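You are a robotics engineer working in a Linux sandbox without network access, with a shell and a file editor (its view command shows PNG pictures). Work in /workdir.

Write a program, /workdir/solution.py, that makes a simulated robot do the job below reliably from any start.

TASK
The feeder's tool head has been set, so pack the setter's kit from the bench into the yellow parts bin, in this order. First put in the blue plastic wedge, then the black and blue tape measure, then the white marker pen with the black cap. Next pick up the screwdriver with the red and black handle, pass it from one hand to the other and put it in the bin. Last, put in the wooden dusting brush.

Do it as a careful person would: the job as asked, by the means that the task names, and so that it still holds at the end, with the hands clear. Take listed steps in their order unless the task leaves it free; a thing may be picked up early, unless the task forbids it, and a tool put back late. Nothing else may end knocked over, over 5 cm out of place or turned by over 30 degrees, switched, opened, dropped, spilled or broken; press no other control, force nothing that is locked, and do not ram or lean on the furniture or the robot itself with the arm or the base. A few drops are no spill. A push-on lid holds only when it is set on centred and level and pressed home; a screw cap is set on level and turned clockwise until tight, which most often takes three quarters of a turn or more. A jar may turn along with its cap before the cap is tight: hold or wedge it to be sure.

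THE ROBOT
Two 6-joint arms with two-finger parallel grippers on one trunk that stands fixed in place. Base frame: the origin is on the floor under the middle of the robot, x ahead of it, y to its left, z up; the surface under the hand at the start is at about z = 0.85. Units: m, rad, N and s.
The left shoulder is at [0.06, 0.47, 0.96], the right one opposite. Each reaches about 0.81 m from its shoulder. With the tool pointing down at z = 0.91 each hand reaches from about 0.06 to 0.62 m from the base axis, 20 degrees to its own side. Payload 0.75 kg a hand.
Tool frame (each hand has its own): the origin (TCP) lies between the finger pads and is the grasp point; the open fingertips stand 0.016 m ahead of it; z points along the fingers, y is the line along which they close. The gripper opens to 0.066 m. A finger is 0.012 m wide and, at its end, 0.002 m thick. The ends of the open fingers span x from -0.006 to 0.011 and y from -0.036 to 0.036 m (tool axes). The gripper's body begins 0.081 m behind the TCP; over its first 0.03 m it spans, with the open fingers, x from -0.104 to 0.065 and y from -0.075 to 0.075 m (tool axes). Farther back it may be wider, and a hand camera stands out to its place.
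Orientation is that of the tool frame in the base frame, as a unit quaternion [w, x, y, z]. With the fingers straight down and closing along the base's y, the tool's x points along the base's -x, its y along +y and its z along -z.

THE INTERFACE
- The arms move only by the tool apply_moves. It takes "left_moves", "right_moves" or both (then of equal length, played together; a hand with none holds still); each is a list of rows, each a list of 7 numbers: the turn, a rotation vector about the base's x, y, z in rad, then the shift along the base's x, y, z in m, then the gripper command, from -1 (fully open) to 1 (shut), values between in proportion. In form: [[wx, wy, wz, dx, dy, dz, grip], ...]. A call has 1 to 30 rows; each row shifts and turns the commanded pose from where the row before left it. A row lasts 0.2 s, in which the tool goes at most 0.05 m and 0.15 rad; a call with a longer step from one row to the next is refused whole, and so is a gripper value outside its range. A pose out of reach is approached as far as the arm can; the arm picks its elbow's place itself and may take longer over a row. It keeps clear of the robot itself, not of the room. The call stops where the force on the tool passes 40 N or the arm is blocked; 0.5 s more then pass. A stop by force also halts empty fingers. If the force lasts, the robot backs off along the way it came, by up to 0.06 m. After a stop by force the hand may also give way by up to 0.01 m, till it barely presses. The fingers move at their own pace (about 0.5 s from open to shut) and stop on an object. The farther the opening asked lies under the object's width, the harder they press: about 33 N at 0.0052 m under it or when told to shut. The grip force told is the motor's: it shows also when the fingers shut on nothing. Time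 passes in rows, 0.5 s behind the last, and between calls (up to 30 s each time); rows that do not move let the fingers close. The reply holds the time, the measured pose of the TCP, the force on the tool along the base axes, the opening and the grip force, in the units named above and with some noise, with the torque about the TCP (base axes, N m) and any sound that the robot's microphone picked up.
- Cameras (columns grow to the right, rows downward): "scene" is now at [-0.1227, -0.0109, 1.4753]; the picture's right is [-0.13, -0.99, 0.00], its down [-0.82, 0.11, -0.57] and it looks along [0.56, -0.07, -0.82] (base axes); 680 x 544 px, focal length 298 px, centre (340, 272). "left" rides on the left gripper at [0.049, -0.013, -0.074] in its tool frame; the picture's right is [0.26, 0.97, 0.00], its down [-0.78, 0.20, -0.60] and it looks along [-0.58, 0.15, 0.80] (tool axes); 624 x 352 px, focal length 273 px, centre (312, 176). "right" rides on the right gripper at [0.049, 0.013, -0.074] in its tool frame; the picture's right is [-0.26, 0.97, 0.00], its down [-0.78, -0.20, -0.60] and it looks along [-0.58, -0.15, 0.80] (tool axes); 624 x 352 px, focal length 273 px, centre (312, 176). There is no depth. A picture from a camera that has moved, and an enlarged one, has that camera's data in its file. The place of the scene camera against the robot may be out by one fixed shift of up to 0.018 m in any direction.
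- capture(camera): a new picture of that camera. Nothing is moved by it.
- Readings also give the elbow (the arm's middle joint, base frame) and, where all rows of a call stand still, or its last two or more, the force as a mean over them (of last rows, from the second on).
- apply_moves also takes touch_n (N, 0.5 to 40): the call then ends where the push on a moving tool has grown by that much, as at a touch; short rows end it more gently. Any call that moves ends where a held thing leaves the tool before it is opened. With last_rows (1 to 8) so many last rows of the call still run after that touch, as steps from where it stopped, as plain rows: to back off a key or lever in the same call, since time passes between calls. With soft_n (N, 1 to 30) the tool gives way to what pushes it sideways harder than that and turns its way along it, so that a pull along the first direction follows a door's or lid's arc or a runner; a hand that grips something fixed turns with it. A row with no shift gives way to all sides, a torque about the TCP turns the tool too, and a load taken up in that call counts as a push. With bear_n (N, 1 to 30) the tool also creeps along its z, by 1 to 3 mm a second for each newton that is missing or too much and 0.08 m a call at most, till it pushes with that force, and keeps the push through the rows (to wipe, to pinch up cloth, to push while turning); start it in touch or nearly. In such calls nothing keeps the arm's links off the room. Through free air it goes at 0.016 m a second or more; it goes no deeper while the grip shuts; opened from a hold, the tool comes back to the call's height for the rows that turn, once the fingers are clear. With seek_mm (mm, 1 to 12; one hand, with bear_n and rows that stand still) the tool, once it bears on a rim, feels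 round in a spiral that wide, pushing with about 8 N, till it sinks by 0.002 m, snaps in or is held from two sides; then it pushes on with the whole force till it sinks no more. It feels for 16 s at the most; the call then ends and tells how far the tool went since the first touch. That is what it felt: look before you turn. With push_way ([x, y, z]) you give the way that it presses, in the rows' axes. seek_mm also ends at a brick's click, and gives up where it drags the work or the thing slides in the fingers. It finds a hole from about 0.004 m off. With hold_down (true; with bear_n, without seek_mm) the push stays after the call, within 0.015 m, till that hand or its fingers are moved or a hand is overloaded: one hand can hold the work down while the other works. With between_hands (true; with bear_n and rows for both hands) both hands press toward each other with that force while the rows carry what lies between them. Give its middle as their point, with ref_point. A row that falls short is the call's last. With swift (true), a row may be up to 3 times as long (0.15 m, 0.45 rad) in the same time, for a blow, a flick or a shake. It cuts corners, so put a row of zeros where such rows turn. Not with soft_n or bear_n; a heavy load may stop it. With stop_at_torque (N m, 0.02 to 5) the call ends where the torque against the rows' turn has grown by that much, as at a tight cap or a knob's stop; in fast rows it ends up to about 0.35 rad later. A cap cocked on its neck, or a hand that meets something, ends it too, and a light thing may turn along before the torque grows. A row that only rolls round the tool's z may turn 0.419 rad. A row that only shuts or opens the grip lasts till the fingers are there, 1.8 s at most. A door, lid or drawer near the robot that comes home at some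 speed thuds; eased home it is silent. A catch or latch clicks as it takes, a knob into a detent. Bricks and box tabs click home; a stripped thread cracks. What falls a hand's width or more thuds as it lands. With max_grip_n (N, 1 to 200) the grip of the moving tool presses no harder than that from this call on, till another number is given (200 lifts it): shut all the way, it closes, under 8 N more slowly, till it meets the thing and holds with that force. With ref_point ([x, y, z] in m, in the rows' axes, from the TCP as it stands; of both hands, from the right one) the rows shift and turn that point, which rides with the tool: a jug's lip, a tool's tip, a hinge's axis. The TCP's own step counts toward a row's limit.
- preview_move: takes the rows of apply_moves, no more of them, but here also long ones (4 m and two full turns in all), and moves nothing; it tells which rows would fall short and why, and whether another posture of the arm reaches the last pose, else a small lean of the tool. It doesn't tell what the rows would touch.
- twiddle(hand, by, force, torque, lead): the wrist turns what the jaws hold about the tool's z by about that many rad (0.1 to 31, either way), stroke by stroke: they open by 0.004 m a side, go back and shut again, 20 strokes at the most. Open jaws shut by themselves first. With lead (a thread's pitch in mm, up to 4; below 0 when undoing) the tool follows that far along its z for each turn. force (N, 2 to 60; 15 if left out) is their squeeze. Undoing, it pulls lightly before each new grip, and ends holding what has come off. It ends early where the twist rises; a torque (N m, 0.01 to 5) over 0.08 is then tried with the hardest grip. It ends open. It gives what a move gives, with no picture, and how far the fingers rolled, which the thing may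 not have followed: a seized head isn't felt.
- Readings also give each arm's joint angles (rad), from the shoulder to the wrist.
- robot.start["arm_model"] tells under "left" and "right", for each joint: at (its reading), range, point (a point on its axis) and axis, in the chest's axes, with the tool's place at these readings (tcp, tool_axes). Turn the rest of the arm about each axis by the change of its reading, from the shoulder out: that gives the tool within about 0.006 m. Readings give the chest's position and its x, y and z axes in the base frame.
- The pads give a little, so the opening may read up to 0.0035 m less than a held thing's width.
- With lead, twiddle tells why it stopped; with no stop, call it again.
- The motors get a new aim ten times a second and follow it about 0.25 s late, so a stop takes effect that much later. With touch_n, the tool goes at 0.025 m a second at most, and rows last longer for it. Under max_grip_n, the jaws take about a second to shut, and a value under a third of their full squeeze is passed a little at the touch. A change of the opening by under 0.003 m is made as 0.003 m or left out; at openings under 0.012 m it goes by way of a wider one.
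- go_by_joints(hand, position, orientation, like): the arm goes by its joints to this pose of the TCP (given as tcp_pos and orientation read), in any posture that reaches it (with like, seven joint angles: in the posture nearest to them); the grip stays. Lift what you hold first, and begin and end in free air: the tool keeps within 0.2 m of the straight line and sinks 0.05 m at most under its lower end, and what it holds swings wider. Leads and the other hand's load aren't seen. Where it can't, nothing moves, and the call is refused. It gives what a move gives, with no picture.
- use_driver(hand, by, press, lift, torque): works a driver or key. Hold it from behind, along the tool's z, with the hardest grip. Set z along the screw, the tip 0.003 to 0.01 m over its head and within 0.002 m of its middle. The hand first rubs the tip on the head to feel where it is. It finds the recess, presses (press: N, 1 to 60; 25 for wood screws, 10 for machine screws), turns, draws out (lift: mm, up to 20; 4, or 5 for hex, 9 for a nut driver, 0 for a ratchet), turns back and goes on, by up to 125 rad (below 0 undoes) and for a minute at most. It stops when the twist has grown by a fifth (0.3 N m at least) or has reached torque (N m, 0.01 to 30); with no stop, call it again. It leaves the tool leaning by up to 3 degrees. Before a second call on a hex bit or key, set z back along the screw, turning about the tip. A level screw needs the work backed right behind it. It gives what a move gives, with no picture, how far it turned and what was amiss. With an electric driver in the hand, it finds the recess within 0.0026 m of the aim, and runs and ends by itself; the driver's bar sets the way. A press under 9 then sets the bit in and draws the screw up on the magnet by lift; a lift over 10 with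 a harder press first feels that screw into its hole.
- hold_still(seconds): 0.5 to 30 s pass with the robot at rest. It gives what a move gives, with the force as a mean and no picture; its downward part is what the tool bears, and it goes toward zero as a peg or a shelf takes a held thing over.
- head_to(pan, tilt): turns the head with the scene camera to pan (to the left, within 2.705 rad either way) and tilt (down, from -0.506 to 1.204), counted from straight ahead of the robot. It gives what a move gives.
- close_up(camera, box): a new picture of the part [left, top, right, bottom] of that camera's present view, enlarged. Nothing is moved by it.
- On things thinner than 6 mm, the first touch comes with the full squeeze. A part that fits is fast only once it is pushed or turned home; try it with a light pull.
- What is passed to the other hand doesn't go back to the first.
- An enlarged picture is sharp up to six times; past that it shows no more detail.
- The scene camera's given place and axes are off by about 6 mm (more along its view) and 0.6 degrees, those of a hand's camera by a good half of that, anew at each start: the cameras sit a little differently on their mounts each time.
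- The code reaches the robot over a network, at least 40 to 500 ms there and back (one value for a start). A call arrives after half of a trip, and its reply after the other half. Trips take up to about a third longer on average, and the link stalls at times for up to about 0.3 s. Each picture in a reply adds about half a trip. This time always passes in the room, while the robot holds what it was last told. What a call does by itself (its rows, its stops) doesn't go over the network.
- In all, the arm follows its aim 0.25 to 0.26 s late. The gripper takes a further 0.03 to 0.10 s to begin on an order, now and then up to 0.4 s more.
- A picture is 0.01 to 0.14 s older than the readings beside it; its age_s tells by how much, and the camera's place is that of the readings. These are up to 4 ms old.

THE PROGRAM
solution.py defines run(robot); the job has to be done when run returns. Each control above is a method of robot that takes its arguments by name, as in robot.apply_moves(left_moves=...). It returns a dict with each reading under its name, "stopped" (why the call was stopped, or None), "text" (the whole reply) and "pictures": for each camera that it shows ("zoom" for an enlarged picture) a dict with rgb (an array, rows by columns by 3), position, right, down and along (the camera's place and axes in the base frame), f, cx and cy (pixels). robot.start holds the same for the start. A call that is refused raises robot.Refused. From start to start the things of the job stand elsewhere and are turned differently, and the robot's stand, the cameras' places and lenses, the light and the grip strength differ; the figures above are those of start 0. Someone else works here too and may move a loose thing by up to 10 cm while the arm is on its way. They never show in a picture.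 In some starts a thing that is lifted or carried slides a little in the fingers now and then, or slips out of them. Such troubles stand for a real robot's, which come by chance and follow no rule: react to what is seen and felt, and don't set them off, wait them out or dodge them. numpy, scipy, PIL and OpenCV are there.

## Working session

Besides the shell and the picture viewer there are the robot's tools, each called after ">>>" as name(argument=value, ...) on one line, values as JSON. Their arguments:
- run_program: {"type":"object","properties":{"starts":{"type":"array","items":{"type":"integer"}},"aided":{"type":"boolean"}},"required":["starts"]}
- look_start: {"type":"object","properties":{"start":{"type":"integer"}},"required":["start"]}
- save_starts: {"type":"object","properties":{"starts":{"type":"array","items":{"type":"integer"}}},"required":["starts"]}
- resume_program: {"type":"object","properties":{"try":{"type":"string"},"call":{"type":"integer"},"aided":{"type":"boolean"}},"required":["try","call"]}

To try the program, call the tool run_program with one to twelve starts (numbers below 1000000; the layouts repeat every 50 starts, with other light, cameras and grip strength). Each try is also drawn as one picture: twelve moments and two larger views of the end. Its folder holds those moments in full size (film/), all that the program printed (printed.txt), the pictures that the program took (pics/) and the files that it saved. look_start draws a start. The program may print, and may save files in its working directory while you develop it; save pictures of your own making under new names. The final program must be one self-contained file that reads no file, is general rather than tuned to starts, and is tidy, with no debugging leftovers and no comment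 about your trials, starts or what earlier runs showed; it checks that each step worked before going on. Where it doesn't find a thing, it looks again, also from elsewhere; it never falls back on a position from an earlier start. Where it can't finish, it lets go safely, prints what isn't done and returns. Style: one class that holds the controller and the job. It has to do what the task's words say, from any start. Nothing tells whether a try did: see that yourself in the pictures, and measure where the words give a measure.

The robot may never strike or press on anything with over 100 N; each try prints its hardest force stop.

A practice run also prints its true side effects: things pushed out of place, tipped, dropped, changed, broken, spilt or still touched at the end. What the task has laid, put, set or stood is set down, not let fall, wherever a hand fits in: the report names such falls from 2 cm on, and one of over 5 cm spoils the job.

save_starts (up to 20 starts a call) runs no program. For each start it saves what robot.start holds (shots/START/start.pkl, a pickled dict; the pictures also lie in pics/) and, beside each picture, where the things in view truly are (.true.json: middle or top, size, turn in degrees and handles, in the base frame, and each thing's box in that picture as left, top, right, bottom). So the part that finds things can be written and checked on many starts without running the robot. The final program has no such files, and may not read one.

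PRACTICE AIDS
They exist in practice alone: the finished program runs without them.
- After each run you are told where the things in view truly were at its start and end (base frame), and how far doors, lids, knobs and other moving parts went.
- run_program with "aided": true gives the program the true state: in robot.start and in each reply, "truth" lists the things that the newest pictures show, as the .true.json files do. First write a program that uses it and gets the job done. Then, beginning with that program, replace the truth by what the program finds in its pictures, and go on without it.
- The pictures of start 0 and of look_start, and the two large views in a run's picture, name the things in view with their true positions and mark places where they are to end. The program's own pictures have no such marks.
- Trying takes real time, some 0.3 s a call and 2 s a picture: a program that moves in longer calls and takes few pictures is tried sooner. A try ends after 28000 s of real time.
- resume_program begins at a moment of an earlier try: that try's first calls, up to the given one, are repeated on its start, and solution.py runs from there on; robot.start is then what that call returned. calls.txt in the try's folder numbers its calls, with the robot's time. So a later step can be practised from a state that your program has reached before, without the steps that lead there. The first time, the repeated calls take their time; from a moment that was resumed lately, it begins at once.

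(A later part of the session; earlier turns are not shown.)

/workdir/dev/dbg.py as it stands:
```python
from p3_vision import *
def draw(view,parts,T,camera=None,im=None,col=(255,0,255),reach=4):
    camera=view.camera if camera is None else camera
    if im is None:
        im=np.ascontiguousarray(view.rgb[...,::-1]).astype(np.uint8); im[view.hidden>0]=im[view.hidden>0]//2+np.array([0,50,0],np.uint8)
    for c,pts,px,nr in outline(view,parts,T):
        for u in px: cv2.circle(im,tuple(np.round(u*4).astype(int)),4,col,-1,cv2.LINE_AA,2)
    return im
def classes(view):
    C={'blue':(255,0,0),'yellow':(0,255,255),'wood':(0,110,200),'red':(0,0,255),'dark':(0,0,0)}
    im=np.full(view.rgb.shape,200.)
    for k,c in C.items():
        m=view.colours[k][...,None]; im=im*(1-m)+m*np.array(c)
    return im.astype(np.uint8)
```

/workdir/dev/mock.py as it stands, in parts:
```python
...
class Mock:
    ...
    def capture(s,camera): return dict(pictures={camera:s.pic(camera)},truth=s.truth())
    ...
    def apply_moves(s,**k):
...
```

View /workdir/tmp/a.png

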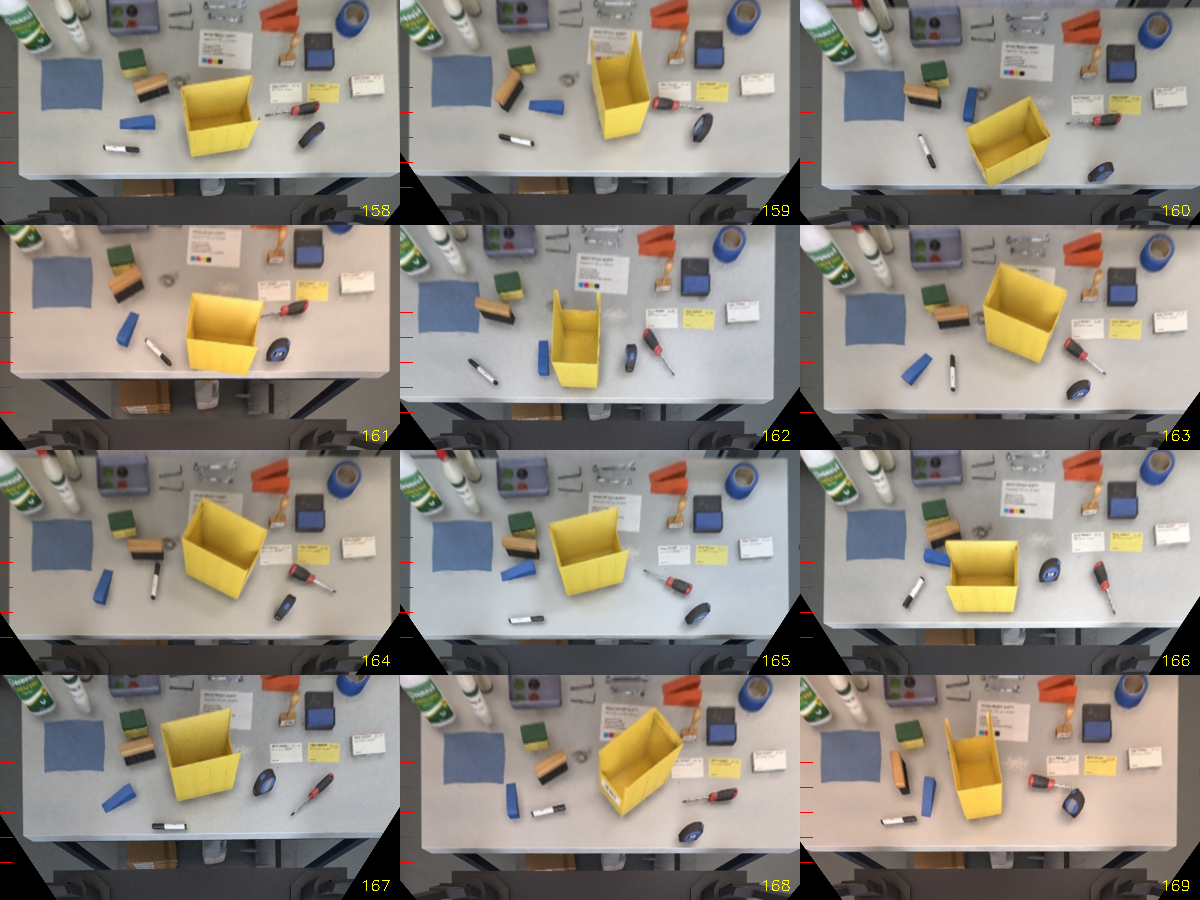

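```bash
cd /workdir; grep -v "fuse\|view \|discover\|stage" runs/038_start164/log.txt | cut -c1-175 | sed -n '/PICK marker/,/PICK brush/p'
```

```text
168 322.8 PICK marker
168 322.8 PLAN grasp left marker c43 True at 33
168 322.8 PLAN grasp right marker c804 False at -45
175 342.9 grip left 46 -> 46.0 0.1
181 349.3 ease left [0 0 0] [ 0.1  0.1 -0.3] F [-13.2, 10.0, 1.8]
183 352.8 grip left 0 -> 18.9 26.2
185 354.2 hold marker q [0.79, 0.55] moved [-2  0 -1] [-0.  0. -0.] gap 18.9 ERR [-1  3 -1] yaw -1 slope 0/1
185 354.2 PLAN place left c42 fall 35 [-4 21] [ -3.2 -34.2  -5.1] z 924 tilt 38.1
185 354.2 PLAN hold left marker c43 fall 34 at 31
185 354.2 PLAN hold right marker c15 fall 12 at -23
186 354.2 PLAN SETDOWN left right [0.31  0.024 0.867] c 0
189 369.1 hold marker q [0.76, 0.61] moved [0 0 0] [-0.  1. -0.] gap 18.9 ERR [ 3 -3 -1] yaw -1 slope 2/1
195 376.1 ease left [-1  1 -1] [0. 0. 0.] F [2.3, -4.2, 6.7]
195 376.1 RELEASE marker lowest -4 middle -3 balance -3
196 377.8 grip left 39 -> 38.9 0.1
199 381.7 PICK marker
199 381.7 PLAN grasp left marker c42 True at 31
199 381.7 PLAN grasp right marker c14 True at 26
210 413.1 PICK marker
210 413.1 PLAN grasp left marker c41 True at 31
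210 413.1 PLAN grasp right marker c16 True at 27
217 427.6 grip right 46 -> 45.5 0.0
225 436.1 ease right [ 0 -1 -1] [-0.1  0.2 -0. ] F [6.8, 13.7, 2.3]
227 439.2 grip right 0 -> 19.1 26.3
229 440.6 hold marker q [0.61, 0.48] moved [-2  0  0] [ 0.  14.4 -0. ] gap 19.1 ERR [ 5 -4  6] yaw -1 slope 14/1
229 440.6 PLAN place right c17 fall 17 [23 29] [-92.4 -16.6   6.2] z 898 tilt 12.6
231 445.0 hold marker q [0.51, 0.5] moved [0 0 0] [ 0.   2.6 -0. ] gap 19.1 ERR [ 8 -2  8] yaw -4 slope 12/10
232 445.0 PLAN place right c16 fall 16 [28 29] [-91.  -16.1  10. ] z 896 tilt 16.9
247 462.8 ease right [0 0 1] [ 0.1 -0.3  0.1] F [14.0, 13.7, 8.2]
248 462.8 hold marker q [0.43, 0.47] moved [0 0 0] [ -0.  -14.8   0. ] gap 19.1 ERR [ 3 -2  1] yaw -1 slope 1/10
249 462.8 RELEASE marker lowest 24 middle 24 balance 24
250 465.7 grip right 29 -> 29.2 0.1
261 495.1 INSPECT marker True wed[ 1 -6  2] tap[-1 -7  1] mar[-2 -4 -1] | fell 26 tilt 18
261 495.1 PICK screwdriver
261 495.1 PLAN hold left screwdriver c50 fall 36 at -59
261 495.1 PLAN grasp right screwdriver c53 True at -15
268 511.2 grip right 57 -> 57.0 0.0
275 518.7 ease right [1 1 2] [ 0.1 -0.4 -0.2] F [2.9, 1.4, 6.2]
277 521.8 grip right 0 -> 25.5 26.6
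279 523.4 hold screwdriver q [0.77] moved [0 0 1] [ 0.  -3.4 -0.2] gap 25.5 ERR [-2  0  2] yaw -0 slope -0/0
280 525.6 PLAN hold left screwdriver c50 fall 34 at -70
280 525.6 PLAN pass [0.328 0.095 0.925] giver at -16 taker at -70
284 540.1 hold screwdriver q [0.66, 0.81] moved [-1  0  1] [ 0.  -1.  -0.5] gap 25.5 ERR [ 2  0 -3] yaw 1 slope -5/32
295 558.5 ease left [ 1 -1  1] [-0.1 -0.3  0. ] F [-10.6, 6.3, 4.2]
297 561.6 grip left 0 -> 30.8 26.7
297 561.6 offer q0.62 [-3  1 -6] [ 0.3 -0.6 -2. ]
301 571.5 hold screwdriver q [0.3, 0.4] moved [0 0 0] [0. 0. 0.] gap 30.6 ERR [ 1  2 -2] yaw -0 slope -7/31
301 571.5 PLAN place left c41 fall 34 [27  3] [-82.2  27.9  37.9] z 942 tilt 33.7
304 585.1 hold screwdriver q [0.36, 0.36] moved [0 0 0] [0. 0. 0.] gap 30.6 ERR [-5  2 -5] yaw -1 slope -18/45
305 585.1 PLAN place left c40 fall 33 [25  1] [-84.8  27.7  37.3] z 941 tilt 33.1
321 604.2 ease left [-3 -1 10] [-0.5 -0.7 -0.5] F [22.4, -26.9, -0.1]
322 604.2 hold screwdriver q [0.35, 0.32] moved [0 0 0] [0. 0. 0.] gap 30.4 ERR [-3  2 -1] yaw 2 slope -27/64
323 604.2 RELEASE screwdriver lowest 11 middle 44 balance 60
324 607.1 grip left 41 -> 40.5 0.0
329 613.2 reset left lag -34 moved [ 0  0 -4] 
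338 641.7 INSPECT screwdriver True wed[ 0 -6  0] tap[-1 -7  1] mar[ 1 -4  1] scr[ 0 -4  4] | fell 49 tilt 170
338 641.7 PICK brush
```

```bash
cd /workdir; awk '$1>=301 && $1<=330' runs/038_start164/log.txt | cut -c1-150; cat dev/sv.py | head -40
```

```text
301 571.5 view 65 left
301 571.5 hold screwdriver q [0.3, 0.4] moved [0 0 0] [0. 0. 0.] gap 30.6 ERR [ 1  2 -2] yaw -0 slope -7/31
301 571.5 PLAN place left c41 fall 34 [27  3] [-82.2  27.9  37.9] z 942 tilt 33.7
304 585.1 view 66 left
304 585.1 hold screwdriver q [0.36, 0.36] moved [0 0 0] [0. 0. 0.] gap 30.6 ERR [-5  2 -5] yaw -1 slope -18/45
305 585.1 view 67 scene
305 585.1   fuse bin q0.78 sh1.00  err [ 2 -3] -0.2
305 585.1 PLAN place left c40 fall 33 [25  1] [-84.8  27.7  37.3] z 941 tilt 33.1
307 588.9       stage z 1087 [0 0 0] [0.1 0.  0.1] F [2.5, -1.4, 4.4] lag -6 d 572
308 589.9       stage z 1072 [-1  0 -1] [0.4 0.4 0.2] F [-16.1, 23.0, -8.7] lag -11 d 572
309 591.0       stage z 1058 [-1  2 -8] [1.  0.9 0.2] F [-2.8, 5.7, -0.2] lag -7 d 573
310 592.0       stage z 1043 [ 0  0 -2] [0.5 0.3 0.2] F [-15.2, 22.0, -8.2] lag -12 d 574
311 593.0       stage z 1029 [-1 -1  0] [-0.2  0.1 -0.1] F [-8.4, 12.7, -3.1] lag -10 d 575
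312 594.3       stage z 1014 [ 0  1 -1] [ 0.5  0.3 -0.1] F [-13.3, 20.1, -5.3] lag -11 d 577
313 595.4       stage z 999 [ 0  0 -1] [ 0.3  0.  -0.1] F [-18.4, 24.2, -7.3] lag -11 d 578
314 596.4       stage z 985 [-1 -1 -2] [ 0.   0.4 -0.1] F [-18.1, 24.0, -6.4] lag -12 d 581
315 597.4       stage z 970 [ 0  1 -1] [0.4 0.2 0.1] F [-17.0, 24.1, -6.1] lag -11 d 583
316 598.6       stage z 956 [-1  1 -3] [0.3 0.  0.1] F [-18.4, 24.4, -4.9] lag -12 d 586
317 599.7       stage z 951 [-1 -1  1] [-0.1 -0.1 -0. ] F [-18.9, 24.5, -4.7] lag -8 d 587
318 600.7       stage z 946 [-1 -1  2] [-0.1  0.   0.1] F [-18.6, 24.5, -3.5] lag -7 d 588
319 601.8       stage z 941 [-1  0  6] [-0.3 -0.1  0.2] F [-18.3, 24.6, -1.1] lag -3 d 589
320 602.8       stage z 938 [-2 -1 10] [-0.5 -0.7 -0.5] F [12.2, -18.4, 20.4] lag 9 d 588
321 604.2       stage z 950 [-1  0  1] [ 0.1  0.1 -0. ] F [22.4, -26.9, -0.1] lag -41 d 588
321 604.2 ease left [-3 -1 10] [-0.5 -0.7 -0.5] F [22.4, -26.9, -0.1]
322 604.2 view 68 left
322 604.2 hold screwdriver q [0.35, 0.32] moved [0 0 0] [0. 0. 0.] gap 30.4 ERR [-3  2 -1] yaw 2 slope -27/64
323 604.2 view 69 scene
323 604.2   fuse bin q0.74 sh0.74  err [ 1 -3] 0.8
323 604.2 RELEASE screwdriver lowest 11 middle 44 balance 60
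324 607.1 grip left 41 -> 40.5 0.0
329 613.2 reset left lag -34 moved [ 0  0 -4] 
"""sv.py run idx[,idx..] [cols] [width] [c] -> tmp/a.png ; draws best sighting per name"""
import sys,pickle,glob
from dbg import *
def load_view(r):
    p=dict(r['pic']); p['rgb']=cv2.imdecode(p['rgb'],1)[...,::-1]
    v=make_view(p,list(r.get('whites',[]))); v.camera=r['camera']; h,w=v.blind.shape
    v.blind=np.unpackbits(r['blind'])[:h*w].reshape(h,w); v.hidden=v.blind.copy(); v.raw=p['rgb']
    return v
def views(run):
    V=pickle.load(open((glob.glob('/workdir/runs/%s/log.pkl'%run)+glob.glob('/workdir/runs/%s*/log.pkl'%run))[0],'rb')); W={}
    for r in V:
        w=W.setdefault(r['source'],[]); r['whites']=list(w)
        if len(w)<12: w.append(bench_colour(cv2.GaussianBlur(cv2.imdecode(r['pic']['rgb'],1)[...,::-1].astype(np.float32),(0,0),.7)))
    return V
if __name__=='__main__':
    V=views(sys.argv[1]); idx=[int(i) for i in sys.argv[2].split(',')]
    cols=int(sys.argv[3]) if len(sys.argv)>3 else 2; W=int(sys.argv[4]) if len(sys.argv)>4 else 624
    opt=sys.argv[5] if len(sys.argv)>5 else ''
    ims=[]
    for i in idx:
        r=V[i]; v=load_view(r)
        im=classes(v) if 'c' in opt else np.ascontiguousarray(v.raw[...,::-1])
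        if 'b' in opt: im=np.clip(255*(im/255.)**0.6,0,255).astype(np.uint8)
        best={}
        for s in r['seen']:
            if s[0] not in best or s[4]>best[s[0]][4]: best[s[0]]=s
        txt='%d %s '%(i,r['tag'])
        for n,s in best.items():
            if s[5]<0.1 or 'n' in opt: continue
            v.camera=s[1]; im=draw(v,SHAPES[n],s[3],im=im,col=(255,0,255) if s[4]>.58 else (0,0,255))
            if 'g' in opt: im=draw(v,SHAPES[n],s[2],im=im,col=(0,255,0))
            txt+='%s%.2f '%(n[:3],s[4])
        if 'h' in opt:
            cs,_=cv2.findContours(v.blind,cv2.RETR_LIST,cv2.CHAIN_APPROX_NONE); cv2.drawContours(im,cs,-1,(0,200,0),1)
        im=cv2.resize(im,(W,round(im.shape[0]*W/im.shape[1])),interpolation=cv2.INTER_AREA)
        cv2.putText(im,txt,(3,14),0,.45,(0,255,255),1); ims.append(im)
    rows=[]
    for k in range(0,len(ims),cols):
        row=ims[k:k+cols]; h=max(i.shape[0] for i in row)
        row=[np.pad(i,((0,h-i.shape[0]),(0,0),(0,0))) for i in row]; row+=[row[0]*0]*(cols-len(row)); rows.append(np.hstack(row))
```

```bash
cd /workdir; cat dev/t_fall.py; ls runs | sed 's/_.*//' | sort -u | tr '\n' ' '; ls runs/038_start164; grep -h "RELEASE screwdriver\|INSPECT screwdriver" -r runs/03[1-8]*/log.txt -H | sed 's/runs.//; s/.log.txt:[ 0-9.]*/ /; s/wed.*|//' | awk '/RELEASE/{l=$0} /INSPECT/{print l, $5,$6,$7,$8}' | sed 's/RELEASE screwdriver//'
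```

```text
import sys,glob,re
REP={'031_start22':dict(wedge=2),'031_start30':dict(wedge=2),'031_start31':dict(marker=2),'031_start32':dict(wedge=3,marker=3),'031_start34':dict(wedge=2),'032_start31':dict(screwdriver=3),'036_start81':dict(wedge=2,marker=2),'029_start20':dict(screwdriver=3),'029_start24':dict(screwdriver=3),'029_start27':dict(screwdriver=3)}
try: exec(open('reports.py').read())
except FileNotFoundError: pass
rows=[]
for d in [x for a in sys.argv[1:] for x in sorted(glob.glob('/workdir/runs/%s*'%a))]:
    L=open(d+'/log.txt').read().splitlines(); k=d.split('/')[-1]
    for i,l in enumerate(L):
        if 'INSPECT' in l:
            n=l.split()[3]; rel=[x for x in L[:i] if 'RELEASE' in x][-1].split(); e=[x for x in L[:i] if ' ease ' in x][-1]; st=[x for x in L[:i] if 'stage' in x][-2:]
            fell=int(re.search(r'fell (-?\d+)',l)[1]); rep=REP.get(k,{}).get(n,'-')
            pl=[x for x in L[:i] if 'PLAN place' in x][-1]
            if int(rel[7])>=24 or rep!='-': rows.append((n,int(rel[7]),'%s %-11s low %3s mid %s bal %s fell %3d REP %s | short %s lag %s %s'%(k[2:].replace('_start','/'),n,rel[5],rel[7],rel[9],fell,rep,re.search(r'\[(.*?)\]',e)[1].split()[-1],[re.search(r'lag (-?\d+)',x)[1] for x in st],re.findall(r'\[(.*?)\]',pl)[1].split()[1:])))
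for r in sorted(rows): print(r[2].replace("'",''))
002 003 004 005 006 007 008 009 010 011 012 013 014 015 016 017 018 019 020 021 022 023 024 025 026 027 028 029 030 031 032 033 034 035 036 037 038 m1 m12 m13 m3 m5 m7 m9 calls.pkl
calls.txt
film
film.png
log.pkl
log.txt
pics
printed.txt
solution.py
031_start22  lowest 25 middle 29 balance 28 fell 19 tilt 128
031_start28  lowest 16 middle 18 balance 24 fell -1 tilt 122
031_start29  lowest 1 middle 13 balance 23 fell 0 tilt 119
031_start30  lowest 11 middle 15 balance 22 fell 7 tilt 140
031_start32  lowest 5 middle 49 balance 70 fell 34 tilt 99
031_start33  lowest -1 middle 11 balance 20 fell 10 tilt 94
031_start34  lowest 12 middle 15 balance 20 fell 0 tilt 141
032_start31  lowest 3 middle 34 balance 50 fell 27 tilt 126
036_start35  lowest 3 middle 29 balance 43 fell 16 tilt 102
036_start36  lowest 10 middle 14 balance 21 fell 3 tilt 165
036_start37  lowest 1 middle 14 balance 24 fell 8 tilt 26
036_start73  lowest 15 middle 17 balance 23 fell 5 tilt 136
036_start77  lowest 5 middle 56 balance 78 fell 21 tilt 130
036_start81  lowest 1 middle 31 balance 47 fell 33 tilt 135
036_start82  lowest 4 middle 57 balance 80 fell 38 tilt 157
036_start84  lowest 5 middle 16 balance 25 fell 8 tilt 112
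038_start158  lowest 1 middle 14 balance 24 fell 7 tilt 135
038_start159  lowest 2 middle 51 balance 72 fell 44 tilt 164
038_start160  lowest 4 middle 11 balance 19 fell 3 tilt 134
038_start162  lowest 19 middle 23 balance 29 fell 6 tilt 132
038_start163  lowest 3 middle 52 balance 74 fell 34 tilt 50
038_start164  lowest 11 middle 44 balance 60 fell 49 tilt 170
038_start165  lowest 9 middle 16 balance 23 fell -1 tilt 132
038_start166  lowest 3 middle 12 balance 21 fell 3 tilt 116
038_start167  lowest -6 middle 21 balance 35 fell 11 tilt 115
038_start168  lowest 0 middle 25 balance 38 fell 7 tilt 81
038_start169  lowest 5 middle 16 balance 24 fell 9 tilt 137
```

```bash
cd /workdir/dev; python3 sv.py 038_start164 66,68,69,70,71,72 2 600 b
```

```text
(no output)
```

View /workdir/tmp/a.png

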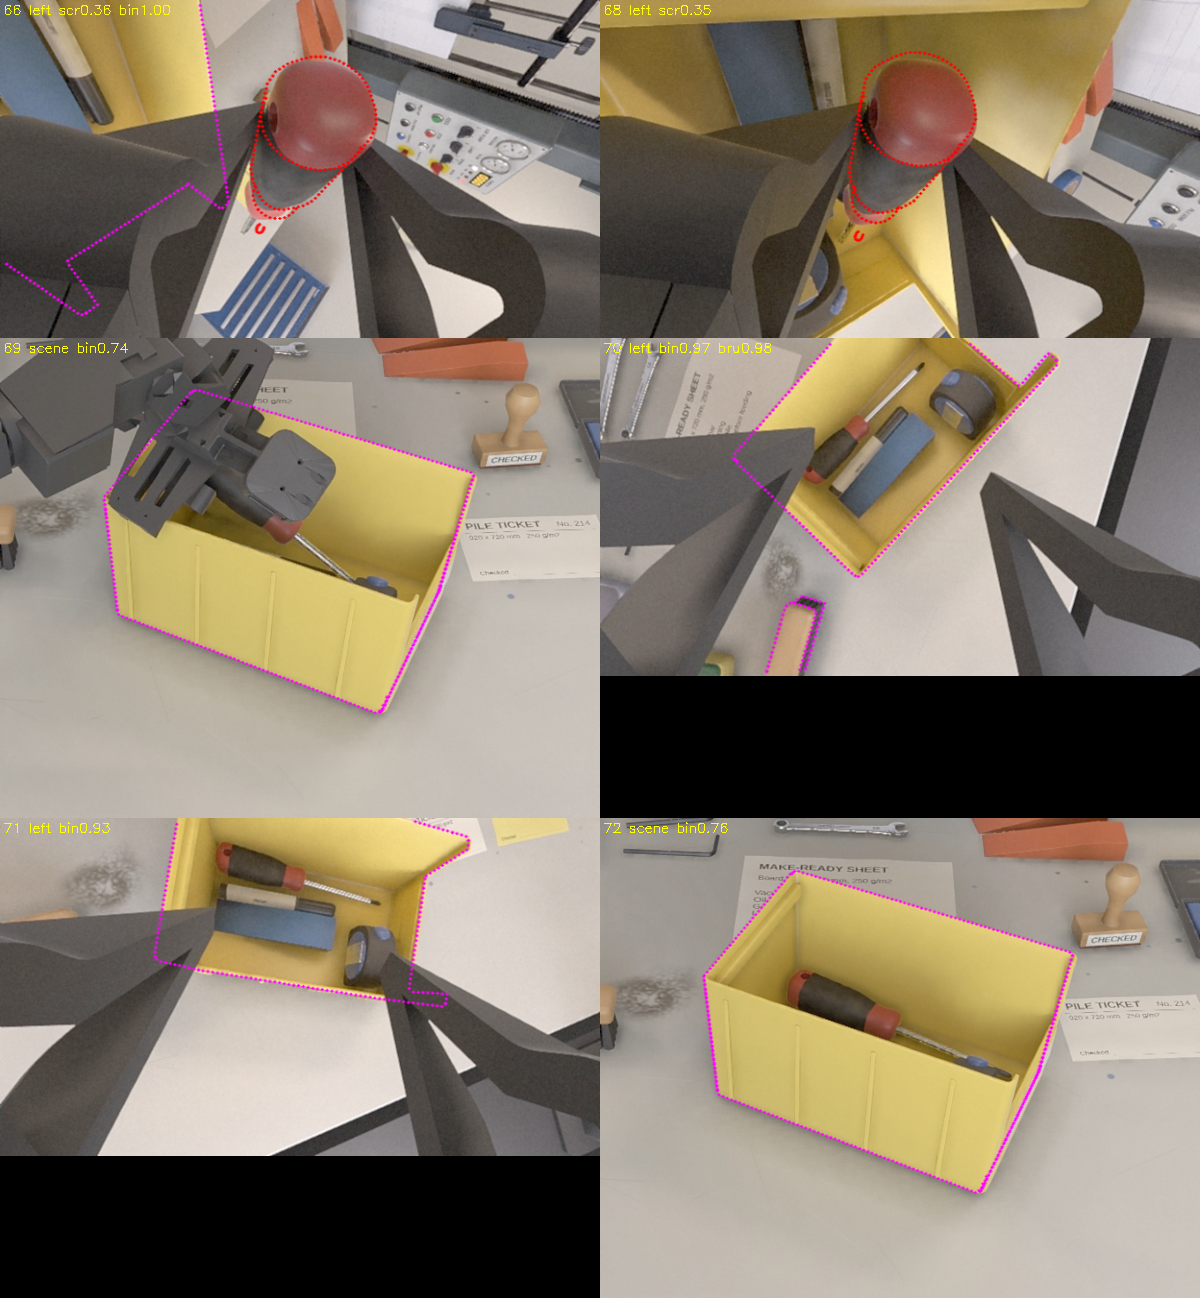

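```bash
cd /workdir; sed -n 318,326p runs/038_start164/calls.txt; cat > solution.py <<'E'
import numpy as np
def run(robot):
    r=robot.start; print('gap',r['left_finger_gap'],r['left_finger_force'])
    def show(o,tag):
        p=robot.capture(camera='scene'); t=p.get('truth'); t=t['things'] if isinstance(t,dict) else t
        s=[x for x in t if 'screw' in x['name']]
        print(tag,o['left_finger_gap'],o['left_finger_force'],o['left_tcp_pos'],o['stopped'],[(x['centre'],x.get('tilt')) for x in s],[l for l in o['text'].splitlines() if 'heard' in l])
    show(r,'start')
    for n in (12,6,3,1.5,1):
        show(robot.apply_moves(left_moves=[[0,0,0,0,0,0,1]]*3,max_grip_n=n),'n%s'%n)
    show(robot.apply_moves(left_moves=[[0,0,0,0,0,0,1-2*0.0405/0.066]]*3),'open')
E
```

```text
318 600.7 s apply_moves
319 601.8 s apply_moves
320 602.8 s apply_moves
321 604.2 s apply_moves
322 604.5 s capture
323 605.2 s close_up
324 607.1 s apply_moves
325 608.2 s apply_moves
326 609.2 s apply_moves
```

>>> resume_program(try="038_start164", call=323, aided=true)

```text
start 164: the program ran to its end; ended at 618 s after 13 calls; force stops 0; side effects: marker pen was let fall 3 cm into its place; picture: runs/039_start164/film.png
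truly, at the start (base frame, m): pile wedge middle [0.4, 0.379, 0.861], turned 167.0 degrees; parts bin middle [0.465, -0.076, 0.912], turned -27.0 degrees; tape measure middle [0.301, -0.321, 0.883], turned 149.0 degrees; marker pen middle [0.416, 0.175, 0.859], turned -8.0 degrees; cross screwdriver middle [0.418, -0.441, 0.865], turned -114.0 degrees; dusting brush middle [0.525, 0.207, 0.873], turned -91.0 degrees; pile ticket middle [0.53, -0.3, 0.85], its own corners [[0.49, -0.238, 0.85], [0.494, -0.365, 0.85], [0.57, -0.362, 0.851], [0.566, -0.235, 0.85]], 100% lying open
truly, at the end (base frame, m): pile wedge middle [0.473, -0.041, 0.865], turned -119.0 degrees; parts bin middle [0.466, -0.076, 0.912], turned -28.0 degrees; tape measure middle [0.406, -0.131, 0.887], turned -25.0 degrees; marker pen middle [0.499, -0.054, 0.863], turned -116.0 degrees; cross screwdriver middle [0.52, -0.099, 0.867], turned -108.0 degrees; dusting brush middle [0.525, 0.207, 0.873], turned -91.0 degrees; make-ready sheet middle [0.705, -0.06, 0.85], its own corners [[0.639, 0.05, 0.85], [0.624, -0.16, 0.85], [0.771, -0.17, 0.85], [0.786, 0.039, 0.85]], 100% lying open; pile ticket middle [0.53, -0.3, 0.85], its own corners [[0.49, -0.238, 0.85], [0.494, -0.365, 0.85], [0.57, -0.362, 0.851], [0.566, -0.235, 0.85]], 100% lying open; rubber stamp middle [0.65, -0.3, 0.889], turned -85.0 degrees; hex key middle [0.805, 0.115, 0.852], turned -95.0 degrees; spanner middle [0.83, -0.06, 0.853], turned -93.0 degrees; sponge middle [0.63, 0.3, 0.866]; hex key middle [0.86, 0.12, 0.852], turned -82.0 degrees; spanner middle [0.88, -0.06, 0.854], turned -86.0 degrees; pile wedge middle [0.795, -0.275, 0.861], turned -94.0 degrees; pile ticket middle [0.53, -0.45, 0.85], its own corners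 [[0.495, -0.385, 0.85], [0.489, -0.512, 0.85], [0.565, -0.516, 0.85], [0.571, -0.389, 0.851]], 100% lying open
gap 0.0304 26.2
start 0.0304 26.2 [0.5081, -0.0289, 0.9516] None [([0.487, -0.087, 0.911], 64)] []
n12 0.0306 11.2 [0.5077, -0.0286, 0.9521] None [([0.486, -0.087, 0.912], 64)] []
n6 0.0308 5.7 [0.508, -0.0285, 0.9523] None [([0.491, -0.087, 0.91], 63)] []
n3 0.0308 3.1 [0.5075, -0.0289, 0.9527] None [([0.491, -0.088, 0.91], 63)] []
n1.5 0.0308 3.0 [0.5073, -0.0289, 0.9539] None [([0.492, -0.088, 0.911], 63)] []
n1 0.0308 3.2 [0.5074, -0.029, 0.9546] None [([0.493, -0.088, 0.911], 62)] []
open 0.0409 0.1 [0.5079, -0.0293, 0.9605] None [([0.52, -0.099, 0.867], 79)] []
```

```bash
cd /workdir; cat > solution.py <<'E'
import numpy as np
STAGES=(3,)
def run(robot):
    r=robot.start; h=max(('left','right'),key=lambda h:r[h+'_finger_force']); g=r[h+'_finger_gap']
    def show(o,tag):
        p=robot.capture(camera=h); t=p.get('truth'); t=t['things'] if isinstance(t,dict) else t
        s=[x for x in t if any(k in x['name'] for k in('screw','marker','wedge')) and x['centre'][2]>0.872 and x['centre'][0]<0.7]
        print(tag,o[h+'_finger_gap'],o[h+'_finger_force'],o[h+'_tcp_pos'],o['stopped'],[(x['name'][-6:],x['centre'],x.get('tilt')) for x in s],[l for l in o['text'].splitlines() if 'heard' in l])
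    show(r,'start')
    for n in STAGES:
        show(robot.apply_moves(**{h+'_moves':[[0,0,0,0,0,0,1]]*4},max_grip_n=n),'n%s'%n)
    show(robot.apply_moves(**{h+'_moves':[[0,0,0,0,0,0,1-2*(g+0.010)/0.066]]*3}),'open')
E
for r in 036_start81 032_start31 029_start20 029_start24 031_start32; do echo $r; grep RELEASE runs/$r/log.txt; done
```

```text
036_start81
 44  92.6 RELEASE wedge lowest -3 middle 5 balance 5
100 176.4 RELEASE wedge lowest -11 middle 26 balance 32
164 273.9 RELEASE tape lowest -1 middle 16 balance 16
214 357.0 RELEASE marker lowest 1 middle 31 balance 31
291 475.0 RELEASE screwdriver lowest 1 middle 31 balance 47
330 546.1 RELEASE brush lowest -2 middle 3 balance 3
379 609.2 RELEASE brush lowest 23 middle 33 balance 33
032_start31
 43  81.9 RELEASE wedge lowest -4 middle 5 balance 5
 98 157.5 RELEASE wedge lowest 6 middle 33 balance 36
151 228.7 RELEASE tape lowest 0 middle 19 balance 19
212 315.2 RELEASE marker lowest -1 middle 30 balance 30
294 424.2 RELEASE screwdriver lowest 3 middle 34 balance 50
333 492.7 RELEASE brush lowest -3 middle 2 balance 2
374 538.5 RELEASE brush lowest 12 middle 31 balance 31
029_start20
 43 100.8 RELEASE wedge lowest -1 middle 7 balance 7
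 86 173.5 RELEASE wedge lowest -3 middle 5 balance 5
131 222.0 RELEASE wedge lowest -1 middle 33 balance 40
186 301.1 RELEASE tape lowest 6 middle 21 balance 21
225 372.5 RELEASE marker lowest -2 middle -2 balance -2
271 429.2 RELEASE marker lowest -5 middle 21 balance 21
370 566.6 RELEASE screwdriver lowest 9 middle 43 balance 59
412 631.5 RELEASE brush lowest -2 middle 3 balance 3
458 682.4 RELEASE brush lowest 16 middle 26 balance 26
029_start24
 53 115.5 RELEASE wedge lowest -3 middle 6 balance 6
111 196.2 RELEASE wedge lowest 0 middle 31 balance 37
162 271.6 RELEASE tape lowest 0 middle 21 balance 21
200 340.6 RELEASE marker lowest -3 middle 2 balance 2
246 396.5 RELEASE marker lowest -2 middle 21 balance 21
321 504.0 RELEASE screwdriver lowest 0 middle 47 balance 67
360 566.9 RELEASE brush lowest -3 middle 6 balance 6
419 632.6 RELEASE brush lowest -4 middle 1 balance 1
461 678.6 RELEASE brush lowest 18 middle 39 balance 39
031_start32
 45  84.0 RELEASE wedge lowest -4 middle 4 balance 4
 75 118.5 RELEASE wedge lowest -3 middle 5 balance 5
153 229.9 RELEASE wedge lowest -4 middle 41 balance 51
198 309.2 RELEASE tape lowest 6 middle 22 balance 22
242 366.6 RELEASE tape lowest 11 middle 33 balance 33
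282 439.4 RELEASE marker lowest -4 middle -5 balance -5
325 497.2 RELEASE marker lowest -1 middle 35 balance 35
402 617.4 RELEASE screwdriver lowest 5 middle 49 balance 70
453 689.1 RELEASE brush lowest 0 middle 44 balance 44
```

>>> resume_program(try="038_start164", call=323, aided=true)

```text
start 164: the program ran to its end; ended at 610 s after 5 calls; force stops 0; side effects: marker pen was let fall 3 cm into its place; picture: runs/040_start164/film.png
truly, at the start (base frame, m): pile wedge middle [0.4, 0.379, 0.861], turned 167.0 degrees; parts bin middle [0.465, -0.076, 0.912], turned -27.0 degrees; tape measure middle [0.301, -0.321, 0.883], turned 149.0 degrees; marker pen middle [0.416, 0.175, 0.859], turned -8.0 degrees; cross screwdriver middle [0.418, -0.441, 0.865], turned -114.0 degrees; dusting brush middle [0.525, 0.207, 0.873], turned -91.0 degrees; pile ticket middle [0.53, -0.3, 0.85], its own corners [[0.49, -0.238, 0.85], [0.494, -0.365, 0.85], [0.57, -0.362, 0.851], [0.566, -0.235, 0.85]], 100% lying open
truly, at the end (base frame, m): pile wedge middle [0.475, -0.043, 0.865], turned -117.0 degrees; parts bin middle [0.466, -0.076, 0.912], turned -28.0 degrees; tape measure middle [0.406, -0.131, 0.887], turned -25.0 degrees; marker pen middle [0.5, -0.057, 0.863], turned -113.0 degrees; cross screwdriver middle [0.512, -0.092, 0.862], turned -113.0 degrees; dusting brush middle [0.525, 0.207, 0.873], turned -91.0 degrees; make-ready sheet middle [0.705, -0.06, 0.85], its own corners [[0.639, 0.05, 0.85], [0.624, -0.16, 0.85], [0.771, -0.17, 0.85], [0.786, 0.039, 0.85]], 100% lying open; pile ticket middle [0.53, -0.3, 0.85], its own corners [[0.49, -0.238, 0.85], [0.494, -0.365, 0.85], [0.57, -0.362, 0.851], [0.566,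 -0.235, 0.85]], 100% lying open; rubber stamp middle [0.65, -0.3, 0.889], turned -85.0 degrees; spanner middle [0.83, -0.06, 0.853], turned -93.0 degrees; sponge middle [0.63, 0.3, 0.866]; hex key middle [0.86, 0.12, 0.852], turned -82.0 degrees; spanner middle [0.88, -0.06, 0.854], turned -86.0 degrees; pile wedge middle [0.795, -0.275, 0.861], turned -94.0 degrees; pile ticket middle [0.53, -0.45, 0.85], its own corners [[0.495, -0.385, 0.85], [0.489, -0.512, 0.85], [0.565, -0.516, 0.85], [0.571, -0.389, 0.851]], 100% lying open; pile wedge middle [0.85, -0.27, 0.861], turned -82.0 degrees
start 0.0304 26.2 [0.5081, -0.0289, 0.9516] None [('driver', [0.487, -0.087, 0.911], 64)] []
n3 0.0308 4.4 [0.5075, -0.0286, 0.952] None [('driver', [0.49, -0.088, 0.91], 63)] []
open 0.0409 0.0 [0.508, -0.0291, 0.9546] None [] []
```

>>> resume_program(try="038_start164", call=249, aided=true)

```text
start 164: the program ran to its end; ended at 469 s after 5 calls; force stops 0; side effects: parts bin is still touched; marker pen was let fall 2 cm into its place; picture: runs/041_start164/film.png
truly, at the start (base frame, m): pile wedge middle [0.4, 0.379, 0.861], turned 167.0 degrees; parts bin middle [0.465, -0.076, 0.912], turned -27.0 degrees; tape measure middle [0.301, -0.321, 0.883], turned 149.0 degrees; marker pen middle [0.416, 0.175, 0.859], turned -8.0 degrees; cross screwdriver middle [0.418, -0.441, 0.865], turned -114.0 degrees; dusting brush middle [0.525, 0.207, 0.873], turned -91.0 degrees; pile ticket middle [0.53, -0.3, 0.85], its own corners [[0.49, -0.238, 0.85], [0.494, -0.365, 0.85], [0.57, -0.362, 0.851], [0.566, -0.235, 0.85]], 100% lying open
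truly, at the end (base frame, m): pile wedge middle [0.476, -0.043, 0.865], turned -118.0 degrees; parts bin middle [0.465, -0.076, 0.912], turned -27.0 degrees; tape measure middle [0.406, -0.131, 0.887], turned -25.0 degrees; marker pen middle [0.502, -0.058, 0.863], turned -114.0 degrees; cross screwdriver middle [0.418, -0.441, 0.865], turned -114.0 degrees; dusting brush middle [0.525, 0.207, 0.873], turned -91.0 degrees; make-ready sheet middle [0.705, -0.06, 0.85], its own corners [[0.639, 0.05, 0.85], [0.624, -0.16, 0.85], [0.771, -0.17, 0.85], [0.786, 0.039, 0.85]], 100% lying open; pile ticket middle [0.53, -0.3, 0.85], its own corners [[0.49, -0.238, 0.85], [0.494, -0.365, 0.85], [0.57, -0.362, 0.851], [0.566, -0.235, 0.85]], 100% lying open; rubber stamp middle [0.65, -0.3, 0.889], turned -85.0 degrees; spanner middle [0.83, -0.06, 0.853], turned -93.0 degrees; hex key middle [0.805, 0.115, 0.852], turned -95.0 degrees; pile ticket middle [0.53, -0.45, 0.85], its own corners [[0.495, -0.385, 0.85], [0.489, -0.512, 0.85], [0.565, -0.516, 0.85], [0.571, -0.389, 0.851]], 100% lying open; pile wedge middle [0.795, -0.275, 0.861], turned -94.0 degrees; ink pad middle [0.69, -0.43, 0.858], turned -90.0 degrees; spanner middle [0.88, -0.06, 0.854], turned -86.0 degrees; sponge middle [0.63, 0.3, 0.866]
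start 0.0191 26.9 [0.4897, -0.0879, 0.8992] None [('er pen', [0.504, -0.059, 0.889], 10)] []
n3 0.0198 4.9 [0.4896, -0.0881, 0.8991] None [('er pen', [0.503, -0.059, 0.889], 11)] []
open 0.0299 0.1 [0.4893, -0.088, 0.8993] None [] []
```

>>> resume_program(try="029_start20", call=370, aided=true)

```text
start 20: the program ran to its end; ended at 570 s after 5 calls; force stops 0; side effects: none; picture: runs/042_start20/film.png
truly, at the start (base frame, m): pile wedge middle [0.51, 0.334, 0.861], turned -90.0 degrees; parts bin middle [0.525, -0.025, 0.912], turned 122.0 degrees; tape measure middle [0.366, -0.312, 0.883], turned -17.0 degrees; marker pen middle [0.359, 0.356, 0.859], turned -166.0 degrees; cross screwdriver middle [0.55, -0.3, 0.865], turned -90.0 degrees; dusting brush middle [0.69, 0.402, 0.873], turned -179.0 degrees
truly, at the end (base frame, m): pile wedge middle [0.503, -0.057, 0.865], turned 33.0 degrees; parts bin middle [0.526, -0.026, 0.912], turned 123.0 degrees; tape measure middle [0.562, 0.032, 0.881], turned 131.0 degrees; marker pen middle [0.465, -0.048, 0.871], turned 82.0 degrees; cross screwdriver middle [0.55, -0.08, 0.864], turned 27.0 degrees; dusting brush middle [0.69, 0.402, 0.873], turned -179.0 degrees; pile ticket middle [0.63, -0.3, 0.85], its own corners [[0.59, -0.238, 0.85], [0.594, -0.365, 0.85], [0.67, -0.362, 0.851], [0.666, -0.235, 0.85]], 100% lying open; make-ready sheet middle [0.805, -0.06, 0.85], its own corners [[0.739, 0.05, 0.85], [0.724, -0.16, 0.85], [0.871, -0.17, 0.85], [0.886, 0.039, 0.85]], 100% lying open; rubber stamp middle [0.75, -0.3, 0.889], turned -85.0 degrees; pile ticket middle [0.63, -0.45, 0.85], its own corners [[0.595, -0.385, 0.85], [0.589, -0.512, 0.85], [0.665,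 -0.516, 0.85], [0.671, -0.389, 0.851]], 100% lying open
start 0.0308 25.9 [0.475, -0.0749, 0.9544] None [('driver', [0.543, -0.055, 0.915], 38)] []
n3 0.0315 4.4 [0.4756, -0.0747, 0.9586] None [('driver', [0.542, -0.06, 0.913], 40)] []
open 0.0416 0.1 [0.4761, -0.0748, 0.9626] None [] []
```

>>> resume_program(try="029_start24", call=321, aided=true)

```text
start 24: the program ran to its end; ended at 508 s after 5 calls; force stops 0; side effects: screwdriver was dropped, not set down; cross screwdriver was let fall 5 cm into its place; picture: runs/043_start24/film.png
truly, at the start (base frame, m): pile wedge middle [0.477, 0.384, 0.861], turned 116.0 degrees; parts bin middle [0.563, -0.051, 0.912], turned -6.0 degrees; tape measure middle [0.363, -0.165, 0.883], turned 26.0 degrees; marker pen middle [0.527, 0.233, 0.859], turned -116.0 degrees; cross screwdriver middle [0.52, -0.315, 0.865], turned -66.0 degrees; dusting brush middle [0.634, 0.317, 0.873], turned -97.0 degrees
truly, at the end (base frame, m): pile wedge middle [0.559, -0.072, 0.865], turned 37.0 degrees; parts bin middle [0.563, -0.051, 0.912], turned -5.0 degrees; tape measure middle [0.587, -0.118, 0.887], turned 46.0 degrees; cross screwdriver middle [0.556, -0.037, 0.87], turned -114.0 degrees; dusting brush middle [0.634, 0.317, 0.873], turned -97.0 degrees; make-ready sheet middle [0.805, -0.06, 0.85], its own corners [[0.739, 0.05, 0.85], [0.724, -0.16, 0.85], [0.871, -0.17, 0.85], [0.886, 0.04, 0.85]], 100% lying open; pile ticket middle [0.63, -0.3, 0.85], its own corners [[0.59, -0.238, 0.85], [0.594, -0.365, 0.85], [0.67, -0.362, 0.851], [0.666, -0.235, 0.85]], 100% lying open; sponge middle [0.73, 0.3, 0.866]; hex key middle [0.905, 0.115, 0.852], turned -95.0 degrees;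 rubber stamp middle [0.75, -0.3, 0.889], turned -85.0 degrees; spanner middle [0.93, -0.06, 0.853], turned -93.0 degrees; hex key middle [0.96, 0.12, 0.852], turned -82.0 degrees; spanner middle [0.98, -0.06, 0.854], turned -86.0 degrees
start 0.0288 21.8 [0.5774, 0.0191, 0.9687] None [('driver', [0.555, -0.052, 0.923], 38)] []
n3 0.0294 4.1 [0.5768, 0.0183, 0.9696] None [('driver', [0.557, -0.052, 0.922], 39)] []
open 0.0394 0.1 [0.5766, 0.0183, 0.9706] None [] []
```

```bash
cd /workdir; for r in 029_start24 029_start20 029_start27 032_start31; do grep -v "fuse\|view \|discover" runs/$r/log.txt | sed -n '/offer/,/INSPECT screw/p' | grep -v "stage z 1\|stage z 9[89]" | cut -c1-140 | tail -9; echo; done
```

```text
316 500.9       stage z 973 [0 0 0] [-0.1  0.1 -0. ] F [-23.2, 23.8, -5.3] lag -10 d 588
317 501.8       stage z 968 [1 0 4] [-0.6 -0.2  0.3] F [-24.2, 24.5, -4.4] lag -6 d 589
318 502.7       stage z 965 [ 1  0 -1] [-0.5  0.3  0.4] F [18.5, -17.3, 6.7] lag -16 d 588
319 504.0       stage z 967 [0 1 1] [0.4 0.1 0.1] F [-1.6, 2.1, -10.7] lag -47 d 588
319 504.0 ease left [-1  1  1] [0.4 0.1 0.1] F [-1.6, 2.1, -10.7]
320 504.0 hold screwdriver q0.86 moved [1 0 0] [ 0.1 -0.1 -0.2] gap 28.8 ERR [-4  6  6] yaw -3 slope -36/38
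321 504.0 RELEASE screwdriver lowest 0 middle 47 balance 67
322 505.7 grip left 39 -> 38.8 0.1
333 529.7 INSPECT screwdriver True wed[ 2  4 15] tap[ 1 -1  1] mar[ 0  3 14] scr[ 5 -1 -3] | fell 40 tilt 152

365 563.7       stage z 953 [ 0 -2  3] [-0.4 -0.2  0.2] F [-21.9, 24.6, -2.3] lag -7 d 586
366 564.8       stage z 949 [-1 -2  7] [-0.5 -0.2  0.1] F [-21.9, 23.8, 0.1] lag -3 d 587
367 565.6       stage z 944 [-1 -2 11] [-0.9 -0.6  0.3] F [5.4, -7.4, 14.9] lag 5 d 588
368 566.6       stage z 957 [ 0  1 -2] [ 0.3  0.3 -0.1] F [1.6, -2.2, -8.7] lag -46 d 589
368 566.6 ease left [-1 -2 11] [-0.7 -0.4  0.2] F [1.6, -2.2, -8.7]
369 566.6 hold screwdriver q0.71 moved [0 0 0] [-0.   1.2 -0.1] gap 30.8 ERR [-2  5  0] yaw 3 slope -28/38
370 566.6 RELEASE screwdriver lowest 9 middle 43 balance 59
371 568.6 grip left 41 -> 40.9 0.1
382 592.4 INSPECT screwdriver True wed[-2  1  0] tap[ 0  1 -4] mar[-3  2 -4] scr[-1 -2  0] | fell 45 tilt 66

292 464.1 PLAN place left c92 fall 50 [-16 -20] [124.5  39.9 -47.3] z 972 tilt 49.4
307 477.0       stage z 976 [ 0  1 -3] [0.2 0.1 0. ] F [-18.9, 30.6, -6.3] lag -14 d 588
308 477.9       stage z 972 [ 0  1 -2] [0.4 0.4 0.1] F [-19.9, 30.6, -6.5] lag -13 d 589
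309 478.8       stage z 973 [ 1  0 -2] [0.2 0.2 0.2] F [3.7, -4.7, -2.5] lag -39 d 589
309 478.8 ease left [1 0 0] [-0.  -0.   0.2] F [3.7, -4.7, -2.5]
310 478.8 hold screwdriver q0.58 moved [0 0 0] [-0.   0.3  0.1] gap 30.2 ERR [-7 -3  4] yaw -0 slope -40/131
311 478.8 RELEASE screwdriver lowest 0 middle 50 balance 72
312 480.7 grip left 40 -> 40.3 0.0
324 508.7 INSPECT screwdriver True wed[ 0 -2  2] tap[-3 -3 -2] mar[ 1 -5 16] scr[-3 -2  0] | fell 31 tilt 10

289 421.9       stage z 933 [ 0  0 -3] [0.3 0.1 0.1] F [-18.2, 28.0, -3.7] lag -12 d 589
290 422.6       stage z 934 [-1  0 -4] [ 0.   0.4 -0.4] F [18.4, -27.4, -2.5] lag -43 d 589
291 423.4       stage z 936 [-1  0  1] [-0.1 -0.   0.2] F [-9.2, 13.6, -7.4] lag -35 d 589
292 424.2       stage z 933 [ 0 -2  0] [-0.4 -0.3 -0.2] F [2.5, -4.1, 4.8] lag -9 d 589
292 424.2 ease left [ 1 -2  1] [-0.5 -0.4 -0.3] F [2.5, -4.1, 4.8]
293 424.2 hold screwdriver q0.74 moved [0 0 0] [-0.   1.5 -0.1] gap 33.2 ERR [0 2 0] yaw 1 slope -27/129
294 424.2 RELEASE screwdriver lowest 3 middle 34 balance 50
295 426.1 grip left 43 -> 43.3 0.0
306 450.7 INSPECT screwdriver True wed[-3  5  1] tap[-1  1  4] mar[ 2  3 -1] scr[-1  1  5] | fell 27 tilt 126
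```

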